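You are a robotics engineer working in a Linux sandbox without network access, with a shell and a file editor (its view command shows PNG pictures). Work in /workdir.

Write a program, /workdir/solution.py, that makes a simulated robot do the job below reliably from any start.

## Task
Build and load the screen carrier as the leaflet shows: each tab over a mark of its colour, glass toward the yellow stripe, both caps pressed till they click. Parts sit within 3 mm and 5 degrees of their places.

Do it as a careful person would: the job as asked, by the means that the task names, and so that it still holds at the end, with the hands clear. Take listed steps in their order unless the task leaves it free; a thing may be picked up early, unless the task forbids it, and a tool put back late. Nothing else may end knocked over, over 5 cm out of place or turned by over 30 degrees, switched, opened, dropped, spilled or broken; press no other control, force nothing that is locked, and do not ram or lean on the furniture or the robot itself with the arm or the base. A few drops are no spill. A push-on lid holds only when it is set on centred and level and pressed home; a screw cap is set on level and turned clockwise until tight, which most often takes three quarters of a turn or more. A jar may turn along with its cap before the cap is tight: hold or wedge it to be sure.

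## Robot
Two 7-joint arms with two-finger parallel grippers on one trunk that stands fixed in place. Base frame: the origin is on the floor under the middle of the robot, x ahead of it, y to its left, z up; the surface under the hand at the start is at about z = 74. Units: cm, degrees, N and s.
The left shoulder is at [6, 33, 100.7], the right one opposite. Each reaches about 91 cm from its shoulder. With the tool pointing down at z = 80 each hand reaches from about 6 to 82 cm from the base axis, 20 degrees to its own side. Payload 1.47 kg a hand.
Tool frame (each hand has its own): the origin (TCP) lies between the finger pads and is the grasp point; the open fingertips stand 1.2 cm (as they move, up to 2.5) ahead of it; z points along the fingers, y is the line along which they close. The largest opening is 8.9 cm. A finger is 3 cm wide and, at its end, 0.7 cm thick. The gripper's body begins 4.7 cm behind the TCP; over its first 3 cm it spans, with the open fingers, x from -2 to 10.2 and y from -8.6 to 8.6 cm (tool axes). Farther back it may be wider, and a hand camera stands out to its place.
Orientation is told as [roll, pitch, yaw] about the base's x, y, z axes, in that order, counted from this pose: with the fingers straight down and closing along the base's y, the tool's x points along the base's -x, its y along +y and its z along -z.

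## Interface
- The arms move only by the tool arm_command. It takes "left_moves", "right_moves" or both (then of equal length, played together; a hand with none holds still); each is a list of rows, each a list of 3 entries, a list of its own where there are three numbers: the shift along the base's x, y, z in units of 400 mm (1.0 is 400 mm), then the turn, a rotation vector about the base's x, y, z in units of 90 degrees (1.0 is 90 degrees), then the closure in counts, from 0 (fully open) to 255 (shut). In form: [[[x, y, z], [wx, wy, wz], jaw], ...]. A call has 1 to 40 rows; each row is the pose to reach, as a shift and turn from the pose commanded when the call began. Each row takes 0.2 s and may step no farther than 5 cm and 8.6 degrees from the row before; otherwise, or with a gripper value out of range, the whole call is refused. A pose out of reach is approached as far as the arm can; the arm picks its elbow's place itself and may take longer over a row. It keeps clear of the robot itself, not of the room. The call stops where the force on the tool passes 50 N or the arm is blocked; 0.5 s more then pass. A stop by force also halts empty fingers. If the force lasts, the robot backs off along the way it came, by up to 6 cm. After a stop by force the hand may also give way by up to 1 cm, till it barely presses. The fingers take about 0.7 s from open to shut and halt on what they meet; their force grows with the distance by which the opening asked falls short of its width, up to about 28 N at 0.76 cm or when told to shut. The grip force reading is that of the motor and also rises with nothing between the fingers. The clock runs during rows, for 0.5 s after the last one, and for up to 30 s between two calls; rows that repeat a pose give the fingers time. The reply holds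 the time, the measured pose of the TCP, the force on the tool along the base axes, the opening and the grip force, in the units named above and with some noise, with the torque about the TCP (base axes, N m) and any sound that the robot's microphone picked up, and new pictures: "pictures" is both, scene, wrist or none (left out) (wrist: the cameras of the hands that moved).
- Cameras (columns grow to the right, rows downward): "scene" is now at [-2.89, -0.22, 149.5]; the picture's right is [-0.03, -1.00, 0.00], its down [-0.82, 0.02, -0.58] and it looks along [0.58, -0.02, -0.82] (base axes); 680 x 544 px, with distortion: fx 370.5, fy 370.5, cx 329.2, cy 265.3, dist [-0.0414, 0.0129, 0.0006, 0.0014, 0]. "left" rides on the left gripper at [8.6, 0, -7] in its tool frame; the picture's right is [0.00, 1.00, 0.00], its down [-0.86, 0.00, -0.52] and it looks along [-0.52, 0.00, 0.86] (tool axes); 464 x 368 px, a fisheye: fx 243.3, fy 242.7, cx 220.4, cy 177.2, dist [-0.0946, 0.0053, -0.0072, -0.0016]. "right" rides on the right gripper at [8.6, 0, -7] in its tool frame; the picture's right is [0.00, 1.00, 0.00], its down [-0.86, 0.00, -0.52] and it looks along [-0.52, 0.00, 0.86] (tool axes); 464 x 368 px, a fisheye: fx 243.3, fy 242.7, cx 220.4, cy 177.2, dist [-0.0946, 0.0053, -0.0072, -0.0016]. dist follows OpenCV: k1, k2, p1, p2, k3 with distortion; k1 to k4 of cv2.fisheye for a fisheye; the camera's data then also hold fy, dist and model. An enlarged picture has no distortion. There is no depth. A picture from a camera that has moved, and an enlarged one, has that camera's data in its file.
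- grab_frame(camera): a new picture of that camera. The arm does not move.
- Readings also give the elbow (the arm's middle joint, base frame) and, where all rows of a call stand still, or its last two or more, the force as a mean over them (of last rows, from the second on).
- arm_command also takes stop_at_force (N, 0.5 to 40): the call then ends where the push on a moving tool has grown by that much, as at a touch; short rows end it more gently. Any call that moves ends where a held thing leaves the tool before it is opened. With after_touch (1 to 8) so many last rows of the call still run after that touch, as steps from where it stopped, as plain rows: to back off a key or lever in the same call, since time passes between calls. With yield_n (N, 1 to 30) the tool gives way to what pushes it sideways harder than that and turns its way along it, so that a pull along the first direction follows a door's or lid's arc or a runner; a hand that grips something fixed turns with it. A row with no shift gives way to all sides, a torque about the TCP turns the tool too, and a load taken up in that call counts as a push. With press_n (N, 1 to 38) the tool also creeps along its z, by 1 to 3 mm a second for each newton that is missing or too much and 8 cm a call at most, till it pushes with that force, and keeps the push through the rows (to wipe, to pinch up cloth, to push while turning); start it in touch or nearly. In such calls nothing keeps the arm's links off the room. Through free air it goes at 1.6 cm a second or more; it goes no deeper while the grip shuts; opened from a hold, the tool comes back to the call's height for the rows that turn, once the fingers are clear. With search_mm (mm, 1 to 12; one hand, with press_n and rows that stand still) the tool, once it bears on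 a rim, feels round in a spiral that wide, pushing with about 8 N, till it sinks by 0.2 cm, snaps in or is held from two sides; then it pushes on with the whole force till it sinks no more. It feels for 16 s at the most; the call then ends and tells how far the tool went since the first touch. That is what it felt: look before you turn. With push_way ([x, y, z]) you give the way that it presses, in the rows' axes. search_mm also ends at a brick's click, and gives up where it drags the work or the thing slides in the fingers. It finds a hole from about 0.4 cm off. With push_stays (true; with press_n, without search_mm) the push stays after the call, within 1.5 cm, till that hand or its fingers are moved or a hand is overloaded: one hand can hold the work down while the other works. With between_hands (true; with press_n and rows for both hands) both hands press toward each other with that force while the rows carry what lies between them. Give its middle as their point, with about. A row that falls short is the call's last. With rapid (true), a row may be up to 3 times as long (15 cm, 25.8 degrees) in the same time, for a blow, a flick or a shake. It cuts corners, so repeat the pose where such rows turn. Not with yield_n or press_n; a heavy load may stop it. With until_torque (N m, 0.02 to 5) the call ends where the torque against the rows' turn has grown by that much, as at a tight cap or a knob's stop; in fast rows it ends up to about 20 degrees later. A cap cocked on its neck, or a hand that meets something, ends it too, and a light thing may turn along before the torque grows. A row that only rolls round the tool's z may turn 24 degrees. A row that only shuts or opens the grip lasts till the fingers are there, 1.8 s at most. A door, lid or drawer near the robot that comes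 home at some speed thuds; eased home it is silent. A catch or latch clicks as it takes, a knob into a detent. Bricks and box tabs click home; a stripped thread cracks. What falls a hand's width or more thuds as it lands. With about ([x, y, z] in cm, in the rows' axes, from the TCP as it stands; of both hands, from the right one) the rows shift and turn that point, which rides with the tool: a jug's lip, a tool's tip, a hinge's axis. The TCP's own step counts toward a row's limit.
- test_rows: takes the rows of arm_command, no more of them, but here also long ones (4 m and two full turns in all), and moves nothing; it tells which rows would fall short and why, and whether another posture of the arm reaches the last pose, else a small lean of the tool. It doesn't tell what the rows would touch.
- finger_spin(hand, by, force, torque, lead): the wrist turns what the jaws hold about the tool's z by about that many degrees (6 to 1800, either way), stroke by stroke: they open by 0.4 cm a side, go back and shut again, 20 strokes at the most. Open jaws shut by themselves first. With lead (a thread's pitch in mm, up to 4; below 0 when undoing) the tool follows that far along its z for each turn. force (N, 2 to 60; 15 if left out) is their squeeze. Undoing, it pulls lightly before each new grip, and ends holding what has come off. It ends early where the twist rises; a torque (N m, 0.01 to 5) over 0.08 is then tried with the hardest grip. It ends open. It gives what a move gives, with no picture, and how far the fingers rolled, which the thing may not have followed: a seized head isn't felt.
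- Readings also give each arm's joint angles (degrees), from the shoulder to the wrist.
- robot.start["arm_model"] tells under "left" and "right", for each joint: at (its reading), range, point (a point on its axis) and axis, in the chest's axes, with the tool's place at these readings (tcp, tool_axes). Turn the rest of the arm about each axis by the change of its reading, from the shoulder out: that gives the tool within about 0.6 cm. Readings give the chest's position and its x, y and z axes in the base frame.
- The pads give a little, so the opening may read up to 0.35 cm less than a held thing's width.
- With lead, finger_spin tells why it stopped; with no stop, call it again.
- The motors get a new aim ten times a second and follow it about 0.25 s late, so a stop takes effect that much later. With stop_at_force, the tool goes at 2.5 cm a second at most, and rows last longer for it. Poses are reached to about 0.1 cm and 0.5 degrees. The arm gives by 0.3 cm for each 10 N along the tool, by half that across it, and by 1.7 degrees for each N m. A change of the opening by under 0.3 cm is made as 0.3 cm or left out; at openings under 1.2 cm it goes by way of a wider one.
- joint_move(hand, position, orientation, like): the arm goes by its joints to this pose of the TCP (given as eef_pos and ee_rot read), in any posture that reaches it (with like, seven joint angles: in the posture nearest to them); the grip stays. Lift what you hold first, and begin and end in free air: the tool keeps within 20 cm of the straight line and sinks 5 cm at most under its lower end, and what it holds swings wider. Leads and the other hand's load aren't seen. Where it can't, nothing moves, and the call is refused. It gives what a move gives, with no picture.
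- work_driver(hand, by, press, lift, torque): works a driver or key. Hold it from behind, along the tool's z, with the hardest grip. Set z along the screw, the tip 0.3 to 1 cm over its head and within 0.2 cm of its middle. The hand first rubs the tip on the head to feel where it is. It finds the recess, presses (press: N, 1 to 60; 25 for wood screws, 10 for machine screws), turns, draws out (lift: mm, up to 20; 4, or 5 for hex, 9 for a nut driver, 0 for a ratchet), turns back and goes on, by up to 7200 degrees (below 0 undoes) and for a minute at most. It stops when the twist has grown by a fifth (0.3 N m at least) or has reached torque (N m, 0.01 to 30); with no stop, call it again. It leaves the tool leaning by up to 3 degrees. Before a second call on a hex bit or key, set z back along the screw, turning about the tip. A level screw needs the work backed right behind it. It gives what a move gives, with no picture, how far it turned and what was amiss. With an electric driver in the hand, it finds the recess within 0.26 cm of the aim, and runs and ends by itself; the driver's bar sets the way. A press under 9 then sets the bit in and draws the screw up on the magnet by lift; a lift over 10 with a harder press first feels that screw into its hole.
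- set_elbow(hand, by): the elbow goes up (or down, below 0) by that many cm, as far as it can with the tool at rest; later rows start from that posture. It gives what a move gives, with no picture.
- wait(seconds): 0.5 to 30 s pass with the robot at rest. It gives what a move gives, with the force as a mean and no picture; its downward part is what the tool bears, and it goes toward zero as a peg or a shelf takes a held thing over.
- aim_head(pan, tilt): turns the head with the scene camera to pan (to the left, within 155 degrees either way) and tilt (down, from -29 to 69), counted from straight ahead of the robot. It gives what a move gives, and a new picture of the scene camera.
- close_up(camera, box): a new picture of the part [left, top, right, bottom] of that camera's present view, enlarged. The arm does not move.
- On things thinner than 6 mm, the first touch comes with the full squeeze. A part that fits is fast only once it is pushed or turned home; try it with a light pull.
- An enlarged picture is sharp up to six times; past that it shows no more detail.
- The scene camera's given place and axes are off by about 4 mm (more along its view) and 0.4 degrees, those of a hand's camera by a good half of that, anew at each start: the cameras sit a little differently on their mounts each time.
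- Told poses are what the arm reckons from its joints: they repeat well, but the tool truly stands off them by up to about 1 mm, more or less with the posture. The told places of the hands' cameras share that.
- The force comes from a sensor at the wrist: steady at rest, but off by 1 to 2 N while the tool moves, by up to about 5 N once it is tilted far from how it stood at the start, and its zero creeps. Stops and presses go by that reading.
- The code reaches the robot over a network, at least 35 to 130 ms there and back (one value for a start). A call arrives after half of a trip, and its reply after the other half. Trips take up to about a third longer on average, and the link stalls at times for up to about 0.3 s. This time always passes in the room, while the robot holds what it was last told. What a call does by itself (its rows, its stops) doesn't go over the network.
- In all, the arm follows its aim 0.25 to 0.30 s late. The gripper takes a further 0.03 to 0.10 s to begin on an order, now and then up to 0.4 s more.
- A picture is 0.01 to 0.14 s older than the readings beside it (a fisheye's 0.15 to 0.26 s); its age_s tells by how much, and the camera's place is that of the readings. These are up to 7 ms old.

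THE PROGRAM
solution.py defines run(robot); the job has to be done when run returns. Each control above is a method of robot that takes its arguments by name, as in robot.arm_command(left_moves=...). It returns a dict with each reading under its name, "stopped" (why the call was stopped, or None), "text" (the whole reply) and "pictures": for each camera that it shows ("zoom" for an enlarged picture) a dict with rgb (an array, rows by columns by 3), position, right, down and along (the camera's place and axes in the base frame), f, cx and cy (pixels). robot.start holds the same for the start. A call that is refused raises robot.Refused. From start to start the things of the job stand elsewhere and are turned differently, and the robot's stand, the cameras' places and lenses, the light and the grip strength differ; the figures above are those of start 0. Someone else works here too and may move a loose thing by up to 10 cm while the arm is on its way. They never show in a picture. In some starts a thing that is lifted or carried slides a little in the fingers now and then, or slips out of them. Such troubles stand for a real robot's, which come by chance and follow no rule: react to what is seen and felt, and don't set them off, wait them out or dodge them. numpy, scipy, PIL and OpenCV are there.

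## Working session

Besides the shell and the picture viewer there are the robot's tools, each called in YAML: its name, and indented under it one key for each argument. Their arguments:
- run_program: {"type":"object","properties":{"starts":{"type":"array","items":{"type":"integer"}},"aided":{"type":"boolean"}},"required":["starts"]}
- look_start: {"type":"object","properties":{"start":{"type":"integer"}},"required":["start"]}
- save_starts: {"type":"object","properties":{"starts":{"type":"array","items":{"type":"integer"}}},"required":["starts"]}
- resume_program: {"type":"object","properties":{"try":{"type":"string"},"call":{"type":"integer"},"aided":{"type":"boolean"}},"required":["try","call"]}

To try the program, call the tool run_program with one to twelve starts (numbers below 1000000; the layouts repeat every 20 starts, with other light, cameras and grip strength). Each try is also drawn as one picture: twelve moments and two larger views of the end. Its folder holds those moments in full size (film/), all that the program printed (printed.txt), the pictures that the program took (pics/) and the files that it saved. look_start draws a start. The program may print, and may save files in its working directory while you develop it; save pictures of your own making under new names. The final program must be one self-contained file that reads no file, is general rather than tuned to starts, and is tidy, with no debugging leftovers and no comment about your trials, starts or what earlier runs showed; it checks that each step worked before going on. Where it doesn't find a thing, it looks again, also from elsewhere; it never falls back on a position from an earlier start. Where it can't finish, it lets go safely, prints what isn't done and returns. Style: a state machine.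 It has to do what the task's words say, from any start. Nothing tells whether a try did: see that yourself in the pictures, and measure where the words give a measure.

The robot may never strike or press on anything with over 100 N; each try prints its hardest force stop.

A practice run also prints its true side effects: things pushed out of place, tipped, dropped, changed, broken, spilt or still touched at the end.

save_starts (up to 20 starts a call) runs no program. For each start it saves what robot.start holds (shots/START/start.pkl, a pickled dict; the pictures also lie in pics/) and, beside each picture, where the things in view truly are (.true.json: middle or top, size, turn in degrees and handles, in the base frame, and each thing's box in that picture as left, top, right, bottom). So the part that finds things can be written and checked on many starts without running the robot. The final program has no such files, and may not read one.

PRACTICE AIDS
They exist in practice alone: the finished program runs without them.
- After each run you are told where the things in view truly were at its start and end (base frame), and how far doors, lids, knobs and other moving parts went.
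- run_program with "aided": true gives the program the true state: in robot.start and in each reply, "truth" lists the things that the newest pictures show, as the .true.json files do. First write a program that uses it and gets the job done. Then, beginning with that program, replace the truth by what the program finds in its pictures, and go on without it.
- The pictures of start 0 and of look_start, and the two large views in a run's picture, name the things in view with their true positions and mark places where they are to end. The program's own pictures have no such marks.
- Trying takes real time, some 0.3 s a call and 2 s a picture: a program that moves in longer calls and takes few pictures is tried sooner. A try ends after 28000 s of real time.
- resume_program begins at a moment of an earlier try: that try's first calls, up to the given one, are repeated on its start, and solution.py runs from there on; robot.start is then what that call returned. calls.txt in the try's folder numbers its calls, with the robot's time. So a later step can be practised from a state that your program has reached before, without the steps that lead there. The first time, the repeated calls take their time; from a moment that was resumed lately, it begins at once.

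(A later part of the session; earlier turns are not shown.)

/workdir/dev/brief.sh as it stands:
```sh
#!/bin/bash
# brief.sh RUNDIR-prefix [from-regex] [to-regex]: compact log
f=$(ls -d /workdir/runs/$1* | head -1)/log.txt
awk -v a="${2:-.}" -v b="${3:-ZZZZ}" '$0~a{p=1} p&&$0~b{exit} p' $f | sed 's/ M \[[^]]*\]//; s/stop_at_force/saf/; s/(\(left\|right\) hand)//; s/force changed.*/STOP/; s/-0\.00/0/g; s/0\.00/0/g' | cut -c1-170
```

run_program:
  starts: [1,2,10,14]
  aided: true

```text
start 1: the program ran to its end; ended at 510 s after 299 calls; force stops 0; side effects: none; picture: runs/015_start1/film.png
truly, at the start (base frame, cm): carrier base middle [58.9, -8.3, 74.8], turned -88.0 degrees; ribbed side panel middle [56.6, 21.9, 77.8], turned -86.0 degrees; notched cross rail middle [57.1, 14.7, 77.3], turned 4.0 degrees; ribbed side panel middle [56.8, 18.2, 77.8], turned -86.0 degrees; notched cross rail middle [57.3, 10.9, 77.3], turned 4.0 degrees; keeper bar middle [53.1, 35.7, 74.5], turned -102.0 degrees; green-tabbed screen middle [55.9, -30.9, 78.9], turned -87.0 degrees; green-tabbed screen middle [47.2, -31.4, 78.9], turned -87.0 degrees; green-tabbed screen middle [61.6, -30.5, 78.9], turned 93.0 degrees; purple-tabbed screen middle [44.3, -31.6, 79.0], turned -87.0 degrees; purple-tabbed screen middle [53.0, -31.1, 79.0], turned 93.0 degrees; red-tabbed screen middle [50.1, -31.2, 79.1], turned -87.0 degrees; red-tabbed screen middle [58.8, -30.7, 79.1], turned -87.0 degrees; locking cap middle [41.1, -48.4, 74.8], turned 167.0 degrees; locking cap middle [56.8, -44.7, 74.8], turned -163.0 degrees; slotted screen holder middle [53.0, -31.1, 75.1], turned -87.0 degrees
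truly, at the end (base frame, cm): carrier base middle [58.9, -8.3, 74.8], turned -88.0 degrees; ribbed side panel middle [58.5, 0.0, 77.9], turned -88.0 degrees; notched cross rail middle [49.4, -8.8, 82.6], turned -88.0 degrees; ribbed side panel middle [59.2, -16.7, 77.9], turned 92.0 degrees; notched cross rail middle [68.3, -8.0, 82.6], turned 92.0 degrees; keeper bar middle [58.9, -8.5, 83.7], turned 93.0 degrees; green-tabbed screen middle [54.0, -8.5, 79.9], turned -88.0 degrees; green-tabbed screen middle [56.4, -8.4, 79.9], turned -87.0 degrees; green-tabbed screen middle [51.6, -8.6, 79.9], turned -88.0 degrees; purple-tabbed screen middle [61.2, -8.2, 80.0], turned -88.0 degrees; purple-tabbed screen middle [58.8, -8.3, 80.0], turned -88.0 degrees; red-tabbed screen middle [66.0, -8.0, 80.1], turned -88.0 degrees; red-tabbed screen middle [63.7, -8.1, 80.1], turned -88.0 degrees; locking cap middle [49.4, -8.8, 85.1], turned -161.0 degrees; locking cap middle [68.3, -8.0, 85.1], turned -130.0 degrees; slotted screen holder middle [53.0, -31.1, 75.1], turned -87.0 degrees
again: 13 the cap does not go in
again: 13 the cap does not go in
again: 13 the cap does not go in
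again: 13 the cap does not go in
again: 13 the cap does not go in
The carrier is built and loaded.

start 2: the program ran to its end; ended at 230 s after 139 calls; force stops 0; side effects: carrier rail is still touched; picture: runs/015_start2/film.png
truly, at the start (base frame, cm): carrier base middle [58.1, 4.1, 74.8], turned 91.0 degrees; ribbed side panel middle [64.3, 36.2, 77.8], turned -92.0 degrees; notched cross rail middle [64.1, 29.0, 77.3], turned -2.0 degrees; ribbed side panel middle [64.2, 32.4, 77.8], turned -92.0 degrees; notched cross rail middle [64.0, 25.2, 77.3], turned -2.0 degrees; keeper bar middle [74.9, 54.3, 74.5], turned -49.0 degrees; green-tabbed screen middle [62.7, -18.0, 78.9], turned -91.0 degrees; green-tabbed screen middle [54.0, -17.8, 78.9], turned -91.0 degrees; green-tabbed screen middle [68.5, -18.2, 78.9], turned 89.0 degrees; purple-tabbed screen middle [51.1, -17.8, 79.0], turned -91.0 degrees; purple-tabbed screen middle [59.8, -18.0, 79.0], turned 89.0 degrees; red-tabbed screen middle [56.9, -17.9, 79.1], turned -91.0 degrees; red-tabbed screen middle [65.6, -18.1, 79.1], turned -91.0 degrees; locking cap middle [48.0, -32.6, 74.8], turned -67.0 degrees; locking cap middle [77.2, -17.8, 74.8], turned 41.0 degrees; slotted panel holder middle [64.2, 30.9, 74.7], turned -92.0 degrees
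truly, at the end (base frame, cm): carrier base middle [58.1, 4.1, 74.8], turned 91.0 degrees; ribbed side panel middle [58.1, -4.3, 77.9], turned 91.0 degrees; notched cross rail middle [48.7, 3.9, 82.6], turned -89.0 degrees; ribbed side panel middle [57.9, 12.3, 77.9], turned -89.0 degrees; notched cross rail middle [67.3, 4.4, 84.4], turned -89.0 degrees; keeper bar middle [74.9, 54.3, 74.5], turned -49.0 degrees; green-tabbed screen middle [62.7, -18.0, 78.9], turned -91.0 degrees; green-tabbed screen middle [54.0, -17.8, 78.9], turned -91.0 degrees; green-tabbed screen middle [68.5, -18.2, 78.9], turned 89.0 degrees; purple-tabbed screen middle [51.1, -17.8, 79.0], turned -91.0 degrees; purple-tabbed screen middle [59.8, -18.0, 79.0], turned 89.0 degrees; red-tabbed screen middle [56.9, -17.9, 79.1], turned -91.0 degrees; red-tabbed screen middle [65.6, -18.1, 79.1], turned -91.0 degrees; locking cap middle [48.0, -32.6, 74.8], turned -67.0 degrees; locking cap middle [77.2, -17.8, 74.8], turned 41.0 degrees; carrier leaflet middle [91.9, 5.6, 87.3], turned -87.0 degrees
again: 3 the cross rail does not go in
again: 3 the cross rail does not go in
again: 3 the cross rail does not go in
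again: 3 the cross rail does not go in
again: 3 the cross rail does not go in
again: 3 the cross rail does not go in
again: 3 the cross rail does not go in
again: 3 the cross rail does not go in
Stopped because the cross rail does not go in. Not done: cross rail, red screen, red screen, purple screen, purple screen, green screen, green screen, green screen, keeper bar, cap, cap

start 10: the program ran to its end; ended at 164 s after 85 calls; force stops 0; side effects: none; picture: runs/015_start10/film.png
truly, at the start (base frame, cm): carrier base middle [68.7, 2.7, 74.8], turned -83.0 degrees; ribbed side panel middle [70.4, 29.5, 77.8], turned -91.0 degrees; notched cross rail middle [70.2, 22.2, 77.3], turned -1.0 degrees; ribbed side panel middle [70.3, 25.7, 77.8], turned -91.0 degrees; notched cross rail middle [70.2, 18.4, 77.3], turned -1.0 degrees; keeper bar middle [64.6, 41.9, 74.5], turned 95.0 degrees; green-tabbed screen middle [73.8, -22.2, 78.9], turned -82.0 degrees; green-tabbed screen middle [65.2, -23.4, 78.9], turned -82.0 degrees; green-tabbed screen middle [79.6, -21.4, 78.9], turned 98.0 degrees; purple-tabbed screen middle [62.3, -23.8, 79.0], turned -82.0 degrees; purple-tabbed screen middle [70.9, -22.6, 79.0], turned 98.0 degrees; red-tabbed screen middle [68.1, -23.0, 79.1], turned -82.0 degrees; red-tabbed screen middle [76.7, -21.8, 79.1], turned -82.0 degrees; locking cap middle [53.1, -20.0, 74.8], turned -131.0 degrees; locking cap middle [64.2, -45.6, 74.8], turned 26.0 degrees; slotted panel holder middle [70.3, 24.1, 74.7], turned -91.0 degrees
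truly, at the end (base frame, cm): carrier base middle [68.7, 2.7, 74.8], turned -83.0 degrees; ribbed side panel middle [70.4, 29.5, 77.8], turned -91.0 degrees; notched cross rail middle [70.2, 22.2, 77.3], turned -1.0 degrees; ribbed side panel middle [70.3, 25.7, 77.8], turned -91.0 degrees; notched cross rail middle [70.2, 18.4, 77.3], turned -1.0 degrees; keeper bar middle [64.6, 41.9, 74.5], turned 95.0 degrees; green-tabbed screen middle [73.8, -22.2, 78.9], turned -82.0 degrees; green-tabbed screen middle [65.2, -23.4, 78.9], turned -82.0 degrees; green-tabbed screen middle [79.6, -21.4, 78.9], turned 98.0 degrees; purple-tabbed screen middle [62.3, -23.8, 79.0], turned -82.0 degrees; purple-tabbed screen middle [70.9, -22.6, 79.0], turned 98.0 degrees; red-tabbed screen middle [68.1, -23.0, 79.1], turned -82.0 degrees; red-tabbed screen middle [76.7, -21.8, 79.1], turned -82.0 degrees; locking cap middle [53.1, -20.0, 74.8], turned -131.0 degrees; locking cap middle [64.2, -45.6, 74.8], turned 26.0 degrees; slotted panel holder middle [70.3, 24.1, 74.7], turned -91.0 degrees
again: 0 the head does not see the base where it should be
again: 0 the head does not see the base where it should be
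again: 0 the head does not see the base where it should be
Stopped because the left arm does not get to where it is needed. Not done: side panel, side panel, cross rail, cross rail, red screen, red screen, purple screen, purple screen, green screen, green screen, green screen, keeper bar, cap, cap

start 14: the program crashed; ended at 85 s after 39 calls; force stops 0; side effects: none; picture: runs/015_start14/film.png
truly, at the start (base frame, cm): carrier base middle [65.8, -2.2, 74.8], turned -85.0 degrees; ribbed side panel middle [66.2, 27.2, 77.8], turned -91.0 degrees; notched cross rail middle [66.0, 19.9, 77.3], turned -1.0 degrees; ribbed side panel middle [66.1, 23.4, 77.8], turned -91.0 degrees; notched cross rail middle [65.9, 16.1, 77.3], turned -1.0 degrees; keeper bar middle [59.9, 43.4, 74.5], turned -98.0 degrees; green-tabbed screen middle [68.2, -26.8, 78.9], turned -83.0 degrees; green-tabbed screen middle [59.6, -27.9, 78.9], turned -83.0 degrees; green-tabbed screen middle [74.0, -26.2, 78.9], turned 97.0 degrees; purple-tabbed screen middle [56.7, -28.2, 79.0], turned -83.0 degrees; purple-tabbed screen middle [65.3, -27.2, 79.0], turned 97.0 degrees; red-tabbed screen middle [62.5, -27.5, 79.1], turned -83.0 degrees; red-tabbed screen middle [71.1, -26.5, 79.1], turned -83.0 degrees; locking cap middle [64.8, -44.7, 74.8], turned -76.0 degrees; locking cap middle [55.7, -42.3, 74.8], turned 50.0 degrees
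truly, at the end (base frame, cm): carrier base middle [60.0, -2.7, 74.8], turned -85.0 degrees; ribbed side panel middle [66.2, 27.2, 77.8], turned -91.0 degrees; notched cross rail middle [66.0, 19.9, 77.3], turned -1.0 degrees; ribbed side panel middle [66.1, 23.4, 77.8], turned -91.0 degrees; notched cross rail middle [65.9, 16.1, 77.3], turned -1.0 degrees; keeper bar middle [59.9, 43.4, 74.5], turned -98.0 degrees; green-tabbed screen middle [68.2, -26.8, 78.9], turned -83.0 degrees; green-tabbed screen middle [59.6, -27.9, 78.9], turned -83.0 degrees; green-tabbed screen middle [74.0, -26.2, 78.9], turned 97.0 degrees; purple-tabbed screen middle [56.7, -28.2, 79.0], turned -83.0 degrees; purple-tabbed screen middle [65.3, -27.2, 79.0], turned 97.0 degrees; red-tabbed screen middle [62.5, -27.5, 79.1], turned -83.0 degrees; red-tabbed screen middle [71.1, -26.5, 79.1], turned -83.0 degrees; locking cap middle [64.8, -44.7, 74.8], turned -76.0 degrees; locking cap middle [55.7, -42.3, 74.8], turned 50.0 degrees
Traceback (most recent call last):
  File "solution.py", line 1446, in run
    Job(robot).run()
    ~~~~~~~~~~~~~~^^
  File "solution.py", line 1155, in run
    state = state()
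  File "solution.py", line 1512, in g
    r = f(self)
  File "solution.py", line 1434, in recover
    return self.again(self.choose, f"the {self.seat.kind.name} slips from the fingers")
                                          ^^^^^^^^^^^^^^
AttributeError: 'NoneType' object has no attribute 'kind'
```

```bash
cd /workdir && echo "== 2"; dev/brief.sh 015_start2 "^choose cross rail step 3" | head -42 | grep -v "side panel sup"; echo "== 10"; dev/brief.sh 015_start10 "^arrange" | head -12;  dev/brief.sh 015_start10 | tail -12; echo "== 14"; dev/brief.sh 015_start14 "^arrange" | head -32
```

```text
== 2
choose cross rail step 3
      plan left 0.2 [-1.0 0.0 0.3 -0.0 0.0 0.0] [1.0 0.0 0.3 180.0 0.0 0.0]
find_part cross rail step 3
    #77 t149 l n15 [64.82 25.13 89.19] [0.1 0.1 175.8] F [0.0 0.1 -0.2] o 8.87   
      search pic78 cross rail 0.3s 1.01[64.3 25.1 179.0]
      fit34 pic78 cross rail sup 0.95 of 64 moved [0.28 -0.07 0 -0.18 0 0] at [64.02 25.17 78.00 178.82] truth [-0.08 0.07 0] 0.2 tilt 0
grasp cross rail step 3
    #79 t151 l n2 [64.82 25.13 89.18] [0.1 0.1 175.8] F [0.0 0.3 -0.2] o 2.2   
    #80 t153 l n5 [65.03 25.15 81.49] [0.0 0.0 178.6] F [-0.1 -0.1 -0.1] o 2.16   
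    #81 t155 l n7 [65.06 25.14 78.30] [0.0 0.0 178.6] F [-0.2 0.0 0.0] o 2.16 {'saf': 6.0}  
    #82 t156 l n2 [65.06 25.15 78.32] [0.0 0.0 178.6] F [0.1 -0.1 0.0] o 0.79   
    #83 t158 l n3 [65.00 25.16 80.33] [0.0 0.0 178.6] F [-0.1 0.0 -0.6] o 0.79   
align cross rail step 3
    #84 t161 l n19 [67.42 3.87 90.49] [-0.3 0.2 93.2] F [0.1 0.4 -0.7] o 0.79   
    #85 t163 l n4 [67.38 3.30 85.78] [0.1 0.0 90.9] F [-0.2 -0.1 -0.7] o 0.79   
      held truth: rel [0.04 -0.06 -0.66] yaw 0.1 tilt 2
      fit35 pic86 cross rail sup 0.77 of 60 moved [0.04 -0.08 -0.39 0.08 1.31 0] at [67.28 4.30 85.07 -89.03] truth [0.02 0.02 -0.27] 0.0 tilt 2
      fit36 pic86 group sup 0.96 of 271 moved [0.03 0.11 0 0.18 0 0] at [58.01 4.04 74.00 -178.76] 
insert cross rail step 3
    #87 t164 l n2 [67.39 3.30 85.77] [0.0 -1.0 91.0] F [-0.1 0.2 -0.6] o 0.79   
    #88 t166 l n1 [67.37 3.28 85.92] [0.1 -0.9 90.9] F [-0.1 0.2 -0.6] o 0.79   
    #89 t168 l n8 [67.42 3.40 84.22] [0.0 1.8 90.9] F [1.0 0.0 1.3] o 0.79 {'saf': 10.0} row 8 : STOP
    #90 t170 l n3 [67.42 3.49 85.86] [0.1 2.1 90.9] F [-0.3 0.0 -0.6] o 0.79   
!! AGAIN the cross rail does not go in
      short 0.60
align cross rail step 3
    #91 t172 l n3 [67.39 3.26 85.64] [0.1 2.1 90.9] F [-0.1 0.0 -0.7] o 0.79   
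    #92 t173 l n3 [67.40 3.24 85.87] [0.1 -0.1 91.5] F [0.2 0.2 -0.8] o 0.79   
      held truth: rel [0.08 -0.07 -0.55] yaw -0.5 tilt 2
      fit43 pic93 cross rail sup 0.82 of 60 moved [0.09 -0.10 -0.48 0.03 2.63 0] at [67.27 4.18 85.07 -88.47] truth [0.02 0.03 -0.07] -0.5 tilt 2
      fit44 pic93 group sup 0.84 of 278 moved [0.02 0.02 0 -0.02 0 0] at [57.99 4.03 74.00 -178.78] 
== 10
arrange side panel step 0
    #24 t60 r n26 [36.01 -57.06 101.96] [-0.1 0.0 139.9] F [0.0 0.2 -0.3] o 8.89   
    #25 aim_head {'pan': 0.0, 'tilt': 48.0} 
      search pic28 base 0.1s 0.97[70.1 2.9 6.9]
      fit9 pic28 base sup 0.37 of 272 moved [0.14 -0.23 0 0.75 0 0] at [70.30 2.73 74.00 7.67] truth [-1.59 0.19 0] -0.7 tilt 0
!! AGAIN the head does not see the base where it should be
      slide [0 0 0] drag [0 0 0]
find_base side panel step 0
    #29 aim_head {'pan': 0.0, 'tilt': 48.0} 
      search pic32 group 0.2s 0.88[70.0 2.8 6.0]
      fit10 pic32 group sup 0.35 of 272 moved [0.28 -0.11 0 1.60 0 0] at [70.30 2.72 74.00 7.60] 
    #33 t67 l n19 [70.01 29.68 97.98] [-0.1 19.9 177.2] F [-0.3 0.1 0.1] o 8.89   
      slide [0 0 0] drag [0 0 0]
find_base side panel step 0
    #77 aim_head {'pan': 0.0, 'tilt': 48.0} 
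      search pic80 group 0.2s 0.88[70.0 2.8 6.0]
      fit28 pic80 group sup 0.36 of 272 moved [0.28 -0.11 0 1.63 0 0] at [70.29 2.72 74.00 7.63] 
    #81 t158 l n19 [70.03 29.64 97.99] [0.0 19.9 177.2] F [-0.5 0.4 -0.1] o 8.89   
      search pic82 group 0.2s 0.88[68.4 2.8 6.0]
      fit29 pic82 group sup 0.93 of 255 moved [0.11 0.04 0 0.85 0 0] at [68.51 2.85 74.00 6.85] 
calibrate side panel step 0
    #83 t163 l n21 [69.46 6.21 89.36] [-0.1 0.5 67.3] F [-0.2 -0.4 -0.5] o 8.89   
    #84 t164 l n3 [69.52 6.28 89.37] [-0.1 0.5 66.5] F [-0.1 -0.2 -0.1] o 8.89   
    #85 t164 l n3 [69.49 6.07 89.24] [-0.6 0.3 65.5] F [-0.1 0.0 0.0] o 8.89   
== 14
arrange side panel step 0
    #20 t51 r n25 [35.92 -57.05 102.01] [0.0 0.0 140.0] F [0.3 0.2 0.0] o 8.88   
    #21 aim_head {'pan': 0.0, 'tilt': 48.0} 
      search pic24 base 0.1s 1.00[66.2 -2.0 5.3]
      fit8 pic24 base sup 0.90 of 272 moved [0.11 -0.02 0 -0.10 0 0] at [66.33 -2.03 74.00 5.17] truth [-0.54 -0.12 0] -0.2 tilt 0
      search pic24 group 0.4s 0.75[84.3 12.8 -6.0]
      search pic24 screen holder 1.7s 0.19[65.3 -27.3 -84.0] 0.15[62.3 -2.4 4.0] 0.10[57.2 -27.3 88.0] 0.10[99.8 -51.3 92.0]
      search pic24 side panel 0.5s 0.81[65.9 26.7 178.0] 0.77[65.6 22.8 178.0]
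      search pic24 cross rail 0.3s 0.66[65.9 15.9 176.0] 0.65[65.6 19.5 176.0] 0.58[94.4 -67.5 144.0] 0.56[95.9 -59.7 94.0]
      search pic24 keeper bar 0.4s 1.02[60.2 42.9 172.0]
      search pic24 cap 0.3s 1.04[55.8 -42.2 0.0] 1.04[64.8 -44.6 0.0]
      slide [-7.97 -0.74 0] drag [0 0 0]
slide_base side panel step 0
    #25 t66 l n32 [78.55 -1.17 79.73] [-0.1 40.0 -174.9] F [0.3 0.1 0.3] o 6.8   
    #26 t68 l n6 [78.54 -1.18 76.83] [-0.1 40.0 -174.9] F [0.2 0.1 0.1] o 6.8 {'saf': 5.0}  
    #27 t69 l n3 [77.64 -1.22 76.96] [0.1 30.3 -174.7] F [4.9 1.3 2.0] o 6.8 {'saf': 20.0}  
    #28 t71 l n3 [76.64 -1.31 77.22] [0.4 25.6 -174.7] F [7.0 1.3 5.6] o 6.8 {'saf': 20.0}  
    #29 t72 l n3 [75.72 -1.41 77.32] [0.5 21.5 -174.7] F [10.7 1.4 10.4] o 6.85 {'saf': 20.0}  
    #30 t73 l n4 [74.14 -1.53 77.53] [0.5 26.2 -174.6] F [11.6 1.3 11.9] o 6.85 {'saf': 20.0}  
    #31 t74 l n3 [73.16 -1.55 77.45] [0.3 16.6 -174.6] F [12.5 1.7 13.0] o 6.93 {'saf': 20.0}  
    #32 t76 l n3 [72.49 -1.67 77.08] [0.6 16.0 -174.6] F [1.0 0.5 0.6] o 6.76 {'saf': 20.0} row 2 : the held thing left the tool; the commanded pose is 
recover side panel step 0
    #33 t78 l n6 [72.49 -1.62 89.18] [0.6 16.0 -174.6] F [0.3 -0.2 -0.1] o 6.76   
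    #35 t84 l n28 [35.97 57.01 102.00] [-0.1 0.0 -140.0] F [0.2 -0.1 0.1] o 6.76   
    #36 aim_head {'pan': 0.0, 'tilt': 48.0} 
```

```bash
cd /workdir && ls && git log --oneline | head && wc -l src/* dev/* && cat src/a_geometry.py
```

```text
build.sh
dev
pics
runs
shots
solution.py
src
start0
view
    91 src/a_geometry.py
   291 src/b_vision.py
   213 src/c_parts.py
   234 src/d_arm.py
   161 src/e_plan.py
   142 src/f_bench.py
   314 src/g_job.py
     4 dev/brief.sh
    19 dev/e1.py
    40 dev/e2.py
    51 dev/e3.py
    42 dev/e4.py
    33 dev/e5.py
    33 dev/e6.py
    19 dev/e7.py
    21 dev/e8.py
    50 dev/lib0.py
    28 dev/lib1.py
     2 dev/mod.py
    17 dev/montage.py
    35 dev/ov.py
    26 dev/reach.py
    29 dev/rect.py
    17 dev/sheet.py
    15 dev/summ.py
    18 dev/surv.py
    23 dev/t_col.py
    13 dev/t_hold.py
    34 dev/t_plan.py
    15 dev/t_plan2.py
    17 dev/t_plan3.py
     9 dev/t_post.py
    19 dev/t_search.py
    80 dev/tail.py
  2155 total
"""Builds and loads the screen carrier: panels, rails, screens, keeper bar, caps.

Lengths are in cm and angles in degrees. A pose is a 4 x 4 matrix in the robot's base frame.
A part's own frame has x along the part, y across it and its origin in the middle of its top.
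The carrier's frame lies on the table under the base's middle, with x away from the stripe.
"""
import copy
import itertools
import re
from collections import Counter
from dataclasses import dataclass, field

import cv2
import numpy as np
from scipy import ndimage
from scipy.optimize import linear_sum_assignment
from scipy.spatial.transform import Rotation

TABLE = 74.0
DOWN = np.diag([-1.0, 1.0, -1.0, 1.0])


class Trouble(Exception):
    """A step did not work, and the job cannot go on from here."""


class Dropped(Exception):
    """The part has left the fingers."""


# ---------------------------------------------------------------- poses

def frame(x=0.0, y=0.0, z=0.0, yaw=0.0, pitch=0.0, roll=0.0):
    pose = np.eye(4)
    pose[:3, :3] = Rotation.from_euler("xyz", [roll, pitch, yaw], degrees=True).as_matrix()
    pose[:3, 3] = x, y, z
    return pose


def unframe(pose):
    """The six numbers from which frame() makes this pose."""
    roll, pitch, yaw = Rotation.from_matrix(pose[:3, :3]).as_euler("xyz", degrees=True)
    return np.array([*pose[:3, 3], yaw, pitch, roll])


def inverse(pose):
    return np.linalg.inv(pose)


def carry(pose, points):
    return np.asarray(points, float) @ pose[:3, :3].T + pose[:3, 3]


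def shifted(pose, by):
    return frame(*by) @ pose


def distance(one, other):
    """Between two poses, seen from above."""
    return np.linalg.norm((one - other)[:2, 3])


def raised(pose, height):
    return shifted(pose, (0.0, 0.0, height))


def levelled(pose, height):
    return frame(*pose[:2, 3], height, heading(pose))


def heading(pose):
    return np.degrees(np.arctan2(pose[1, 0], pose[0, 0]))


def unit(vector):
    vector = np.asarray(vector, float)
    return vector / np.maximum(np.linalg.norm(vector, axis=-1, keepdims=True), 1e-9)


def wrap(angle):
    return (angle + 180.0) % 360.0 - 180.0


def direction(angle):
    return np.array([np.cos(np.radians(angle)), np.sin(np.radians(angle)), 0.0])


def bearing(vector):
    return np.degrees(np.arctan2(vector[1], vector[0]))

bash: git: command not found
```

```bash
cd /workdir && cat src/b_vision.py
```

```text
# ---------------------------------------------------------------- pictures

HUES = {"red": (358, 9), "orange": (18, 10), "yellow": (49, 13), "green": (136, 30),
        "blue": (219, 14), "purple": (269, 20)}
CONTRASTS = {"red": (1, -0.6, -0.4), "orange": (1, 0, -0.9), "yellow": (0.5, 0.5, -0.7),
             "green": (-0.7, 1, -0.3), "blue": (-0.7, 0, 1), "purple": (0.3, -1, 0.8),
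             "dark": (-1, -1, -1), "light": (1, 1, 1), "any": (0, 0, 0)}


def ramp(values, low, high):
    return np.clip((values - low) / (high - low), 0.0, 1.0)


def lookup(image, pixels):
    """The image's values at these fractional pixels (an array of rows of pixels)."""
    pixels = pixels.astype(np.float32)
    return cv2.remap(image, pixels[..., 0], pixels[..., 1], cv2.INTER_LINEAR,
                     borderMode=cv2.BORDER_REPLICATE)


class Picture:
    """A fisheye or undistorted picture, with the camera's pose and the boxes that block its view."""

    def __init__(self, data, correction=np.eye(4)):
        self.rgb = data["rgb"].astype(np.float32)
        self.focal = np.array([data["f"], data.get("fy", data["f"])])
        self.centre = np.array([data["cx"], data["cy"]])
        self.fisheye = data["dist"] if data.get("model") == "fisheye" else None
        told = np.eye(4)
        told[:3] = np.array([data[key] for key in ("right", "down", "along", "position")]).T
        self.pose = told @ correction
        self.blockers = []
        self.tints = {}

    def behind(self, boxes):
        """The same picture, with these further boxes known to block the view."""
        picture = copy.copy(self)
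        picture.blockers = self.blockers + boxes
        return picture

    def project(self, points, pose=None):
        local = carry(inverse(self.pose if pose is None else pose), points)
        if self.fisheye is None:
            return local[..., :2] / np.maximum(local[..., 2:], 1e-3) * self.focal + self.centre
        angle = np.arctan2(np.linalg.norm(local[..., :2], axis=-1, keepdims=True), local[..., 2:])
        bent = angle * np.polyval([*self.fisheye[::-1], 1.0], angle ** 2)
        return unit(local[..., :2]) * bent * self.focal + self.centre

    def sees(self, points):
        eye = self.pose[:3, 3]
        pixels = self.project(points)
        seen = np.all((pixels > 3) & (pixels < np.array(self.rgb.shape[1::-1]) - 4), axis=-1)
        if self.fisheye is not None:
            seen &= unit(points - eye) @ self.pose[:3, 2] > np.cos(np.radians(54.0))
        for pose, low, high in self.blockers:
            start = carry(inverse(pose), eye)
            rays = carry(inverse(pose), points) - start + 1e-9
            near, far = (low - start) / rays, (high - start) / rays
            enter, leave = np.minimum(near, far).max(-1), np.maximum(near, far).min(-1)
            seen &= (enter > leave) | (leave < 0) | ((1 - enter) * np.linalg.norm(rays, axis=-1) < 0.3)
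        return seen

    def tint(self, name):
        """For each pixel, from 0 to 1, how much it has of this colour."""
        if name not in self.tints:
            smooth = cv2.GaussianBlur(self.rgb, (0, 0), 0.8)
            hue, saturation, value = cv2.split(cv2.cvtColor(smooth / 255, cv2.COLOR_RGB2HSV))
            if name in HUES:
                middle, width = HUES[name]
                tint = (ramp(np.abs(wrap(hue - middle)), 1.6 * width, width)
                        * ramp(saturation, 0.28, 0.42) * ramp(saturation * value, 0.04, 0.08))
            else:
                tint = self.neutral_tint(name, smooth + 1, (saturation < 0.35) & (value > 0.25))
            self.tints[name] = tint.astype(np.float32)
        return self.tints[name]

    @staticmethod
    def neutral_tint(name, rgb, pale):
        """Greys are told apart by how their brightness and blueness differ from the table's."""
        logs = np.log(rgb)
        bright = logs.mean(-1)
        blue = cv2.GaussianBlur(logs[..., 2] - logs[..., :2].mean(-1), (0, 0), 1.0)
        table = pale & (blue < np.percentile(blue[pale], 15) + 0.04)
        blue = blue - np.median(blue[table])
        table = pale & (np.abs(blue) < 0.05)
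        nearby = cv2.GaussianBlur(np.float32(table), (0, 0), 25) + 1e-3
        level = np.median(bright[table])
        bright = bright - level - cv2.GaussianBlur(np.float32(table * (bright - level)), (0, 0), 25) / nearby
        return {"table": ramp(np.abs(blue), 0.11, 0.06) * ramp(np.abs(bright + 0.1), 0.45, 0.3),
                "grey": ramp(np.abs(blue - 0.2), 0.13, 0.08) * ramp(np.abs(bright + 0.15), 0.55, 0.4),
                "white": ramp(bright, 0.07, 0.17),
                "dark": ramp(bright, -0.4, -0.65)}[name]


def stitched(zooms):
    """One picture from enlarged parts of the same view."""
    focal = zooms[0]["f"]
    spans = [(-np.array([zoom["cx"], zoom["cy"]]) * focal / zoom["f"],
              np.array(zoom["rgb"].shape[1::-1]) * focal / zoom["f"]) for zoom in zooms]
    first = np.min([corner for corner, _ in spans], axis=0)
    width, height = (np.max([corner + size for corner, size in spans], axis=0) - first).astype(int)
    rgb = np.zeros((height, width, 3), np.uint8)
    for zoom, (corner, _) in zip(zooms, spans):
        placement = np.c_[np.eye(2) * focal / zoom["f"], corner - first]
        cv2.warpAffine(zoom["rgb"], placement, (width, height), rgb, borderMode=cv2.BORDER_TRANSPARENT)
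    return Picture({**zooms[0], "rgb": rgb, "cx": -first[0], "cy": -first[1]})


# ---------------------------------------------------------------- searching by colour

def patch(tint, weight, xs, ys, zs):
    """Points that should show this colour (weight over 0) or should not (under 0)."""
    points = np.array(list(itertools.product(*map(np.atleast_1d, (xs, ys, zs)))), float)
    return tint, weight / len(points), points


def search(picture, patches, centre, reach, headings, cell, count=1, apart=(2.0, 2.0), least=0.35):
    """The level poses near the centre at which the patches agree best with the picture.

    Returns up to count pairs of a score (1 is full agreement) and a pose, the best first.
    """
    margin = int(max(np.linalg.norm(points[:, :2], axis=1).max() for *_, points in patches) / cell) + 2
    nx, ny = (np.broadcast_to(reach, 2) / cell).astype(int)
    grid = np.stack(np.meshgrid(np.arange(-nx - margin, nx + margin + 1),
                                np.arange(-ny - margin, ny + margin + 1), [0], indexing="ij"), -1)
    grid = grid[:, :, 0] * cell + centre
    layers = {}
    for height in {point[2] for *_, points in patches for point in points}:
        plane = grid + (0, 0, height)
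        pixels, seen = picture.project(plane), picture.sees(plane)
        for tint in {tint for tint, _, points in patches if height in points[:, 2]}:
            layer = np.float32((2 * lookup(picture.tint(tint), pixels) - 1) * seen)
            layers[tint, height] = cv2.GaussianBlur(layer, (0, 0), 0.6)
    best = np.full((2 * nx + 1, 2 * ny + 1), -np.inf, np.float32)
    turns = np.zeros_like(best)
    for yaw in headings:
        score = np.zeros_like(best)
        for tint, weight, points in patches:
            total = np.zeros_like(best)
            cells = np.round(carry(frame(yaw=yaw), points)[:, :2] / cell).astype(int) + margin
            for (i, j), height in zip(cells, points[:, 2]):
                total += layers[tint, height][i:i + 2 * nx + 1, j:j + 2 * ny + 1]
            score += weight * total
        turns[score > best] = yaw
        best = np.maximum(best, score)
    best = best / sum(abs(weight) * len(points) for _, weight, points in patches)
    best += 0.05 * cv2.GaussianBlur(best, (0, 0), 2.0)
    places, found = grid[margin:-margin, margin:-margin], []
    while len(found) < count and best.max() > least:
        peak = np.unravel_index(best.argmax(), best.shape)
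        found.append((float(best[peak]), frame(*places[peak], turns[peak])))
        best[np.all(np.abs(carry(inverse(found[-1][1]), places)[..., :2]) < apart, axis=-1)] = -np.inf
    return found


# ---------------------------------------------------------------- fitting edges

def edge(start, end, contrast, wall=True, spacing=0.4):
    """Samples of an edge that has its face on the left, seen from above.

    Each row holds a point, the edge's direction, the way out of the face, the colour by which
    the face differs from what lies beyond, and whether a wall hangs down from the edge.
    """
    start, end = np.array(start, float), np.array(end, float)
    count = max(2, int(np.linalg.norm(end - start) / spacing))
    along = unit(end - start)
    rest = [*along, *unit(np.cross(along, (0, 0, 1))), *unit(CONTRASTS[contrast]), wall]
    return np.array([[*(start + (end - start) * (k + 0.5) / count), *rest] for k in range(count)])


def outline(corners, contrast, wall=True, spacing=0.4):
    return np.vstack([edge(start, end, contrast, wall, spacing)
                      for start, end in zip(corners, [*corners[1:], corners[0]])])


def rectangle(x, y, z, length, width):
    return [(x + i * length / 2, y + j * width / 2, z) for i, j in ((-1, -1), (1, -1), (1, 1), (-1, 1))]


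def circle(x, y, z, radius, sides=12):
    return [np.array([x, y, z]) + direction(360 * k / sides) * radius * 1.015 for k in range(sides)]


def moved_edges(edges, pose):
    turn = pose[:3, :3].T
    return np.c_[carry(pose, edges[:, :3]), edges[:, 3:6] @ turn, edges[:, 6:9] @ turn, edges[:, 9:]]


@dataclass
class Matches:
    """Edge points of a model, and the lines in a picture on which they were found."""
    picture: Picture
    points: np.ndarray
    pixels: np.ndarray
    normals: np.ndarray
    expected: int

    def misses(self, pose, camera=None):
        return np.sum((self.picture.project(carry(pose, self.points), camera) - self.pixels)
                      * self.normals, axis=1)


def match_edges(picture, edges, pose, reach):
    """Looks for each visible edge point within reach (cm) of where the pose puts it."""
    placed = moved_edges(edges, pose)
    sight = placed[:, :3] - picture.pose[:3, 3]
    clean = (placed[:, 12] == 0) | (np.sum(sight * placed[:, 6:9], axis=1) > 0)
    usable = clean & picture.sees(placed[:, :3])
    edges, placed, sight = edges[usable], placed[usable], sight[usable]
    if not len(edges):
        return Matches(picture, np.zeros((0, 3)), np.zeros((0, 2)), np.zeros((0, 2)), 0)
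    pixels = picture.project(placed[:, :3])
    tangents = unit(picture.project(placed[:, :3] + 0.01 * placed[:, 3:6]) - pixels)
    normals = tangents[:, ::-1] * (1, -1)
    outward = picture.project(placed[:, :3] + 0.01 * placed[:, 6:9]) - pixels
    normals *= np.sign(np.sum(normals * outward, axis=1, keepdims=True))
    span = np.maximum(2.5, reach * picture.focal[0] / np.linalg.norm(sight, axis=1))[:, None]
    offsets = np.arange(-np.ceil(span.max()) - 2, np.ceil(span.max()) + 2.1, 0.5)
    lines = pixels[:, None] + offsets[:, None] * normals[:, None]
    profile = sum(lookup(picture.rgb, lines + k * tangents[:, None]) for k in (-1, 0, 1)) / 3
    slope = -2 * ndimage.gaussian_filter1d(profile, 1.5, axis=1, order=1)
    contrast = placed[:, None, 9:12]
    strength = np.where(contrast.any(axis=2), np.sum(slope * contrast, axis=2), np.linalg.norm(slope, axis=2))
    peaks = (strength == ndimage.maximum_filter1d(strength, 3, axis=1)) & (np.abs(offsets) <= span)
    merit = peaks * (strength > 2.5) * np.sqrt(np.abs(strength)) * np.exp(-(offsets / span) ** 2)
    rows = np.flatnonzero(merit.max(axis=1) > 0)
    at = merit[rows].argmax(axis=1)
    before, top, after = (strength[rows, at + k] for k in (-1, 0, 1))
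    found = offsets[at] + 0.25 * (after - before) / np.maximum(2 * top - before - after, 1e-6)
    return Matches(picture, edges[rows, :3], pixels[rows] + found[:, None] * normals[rows],
                   normals[rows], len(edges))


def adjust(misses, values, freedom, softness):
    """Robust least squares. freedom says how far each value may stray from zero."""
    freedom = np.array(freedom, float)
    free = np.flatnonzero(freedom)
    values = np.array(values, float)
    for _ in range(3):
        now = misses(values)
        slopes = np.array([(misses(values + 1e-3 * np.eye(len(values))[k]) - now) / 1e-3 for k in free]).T
        step = np.zeros(len(free))
        for _ in range(6):
            weighted = slopes.T / (1 + ((now + slopes @ step) / softness) ** 2) ** 2 / softness ** 2
            step = -np.linalg.solve(weighted @ slopes + np.diag(freedom[free] ** -2),
                                    weighted @ now + values[free] / freedom[free] ** 2)
        values[free] += step
    return values


@dataclass
class Fit:
    pose: np.ndarray
    support: float
    matches: Matches


def fit(picture, edges, guess, freedom, reach=0.4):
    """Moves the pose until the edges lie on those of the picture.

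    freedom holds the leeway for x, y, z, yaw, pitch and roll in the thing's own frame.
    support is the share of the visible edge points that were found in their places.
    """
    values = np.zeros(6)
    for share in (1.0, 1.0, 0.5, 0.25, 0.1, 0.1):
        matches = match_edges(picture, edges, guess @ frame(*values), reach * share)
        if len(matches.points) < 8:
            return Fit(guess, 0.0, matches)
        softness = max(0.8, 1.5 * np.percentile(np.abs(matches.misses(guess @ frame(*values))), 75))
        values = adjust(lambda v: matches.misses(guess @ frame(*v)), values, freedom, softness)
    pose = guess @ frame(*values)
    return Fit(pose, np.sum(np.abs(matches.misses(pose)) < 1.0) / matches.expected, matches)


def hand_eye(views, guess):
    """The true pose of a level thing and the camera's correction, from its matches in several views.

    Returns None if the views do not agree.
    """
    def misses(values):
        return np.concatenate([view.misses(guess @ frame(*values[6:]), view.picture.pose @ frame(*values[:6]))
                               for view in views])

    values = np.zeros(12)
    for softness in (5.0, 0.8):
        values = adjust(misses, values, (0.3, 0.3, 0.3, 0.35, 0.35, 0.35, 0.5, 0.5, 0, 3.0, 0, 0), softness)
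    if np.percentile(np.abs(misses(values)), 80) > 1.0:
        return None
    return guess @ frame(*values[6:]), frame(*values[:6])
```

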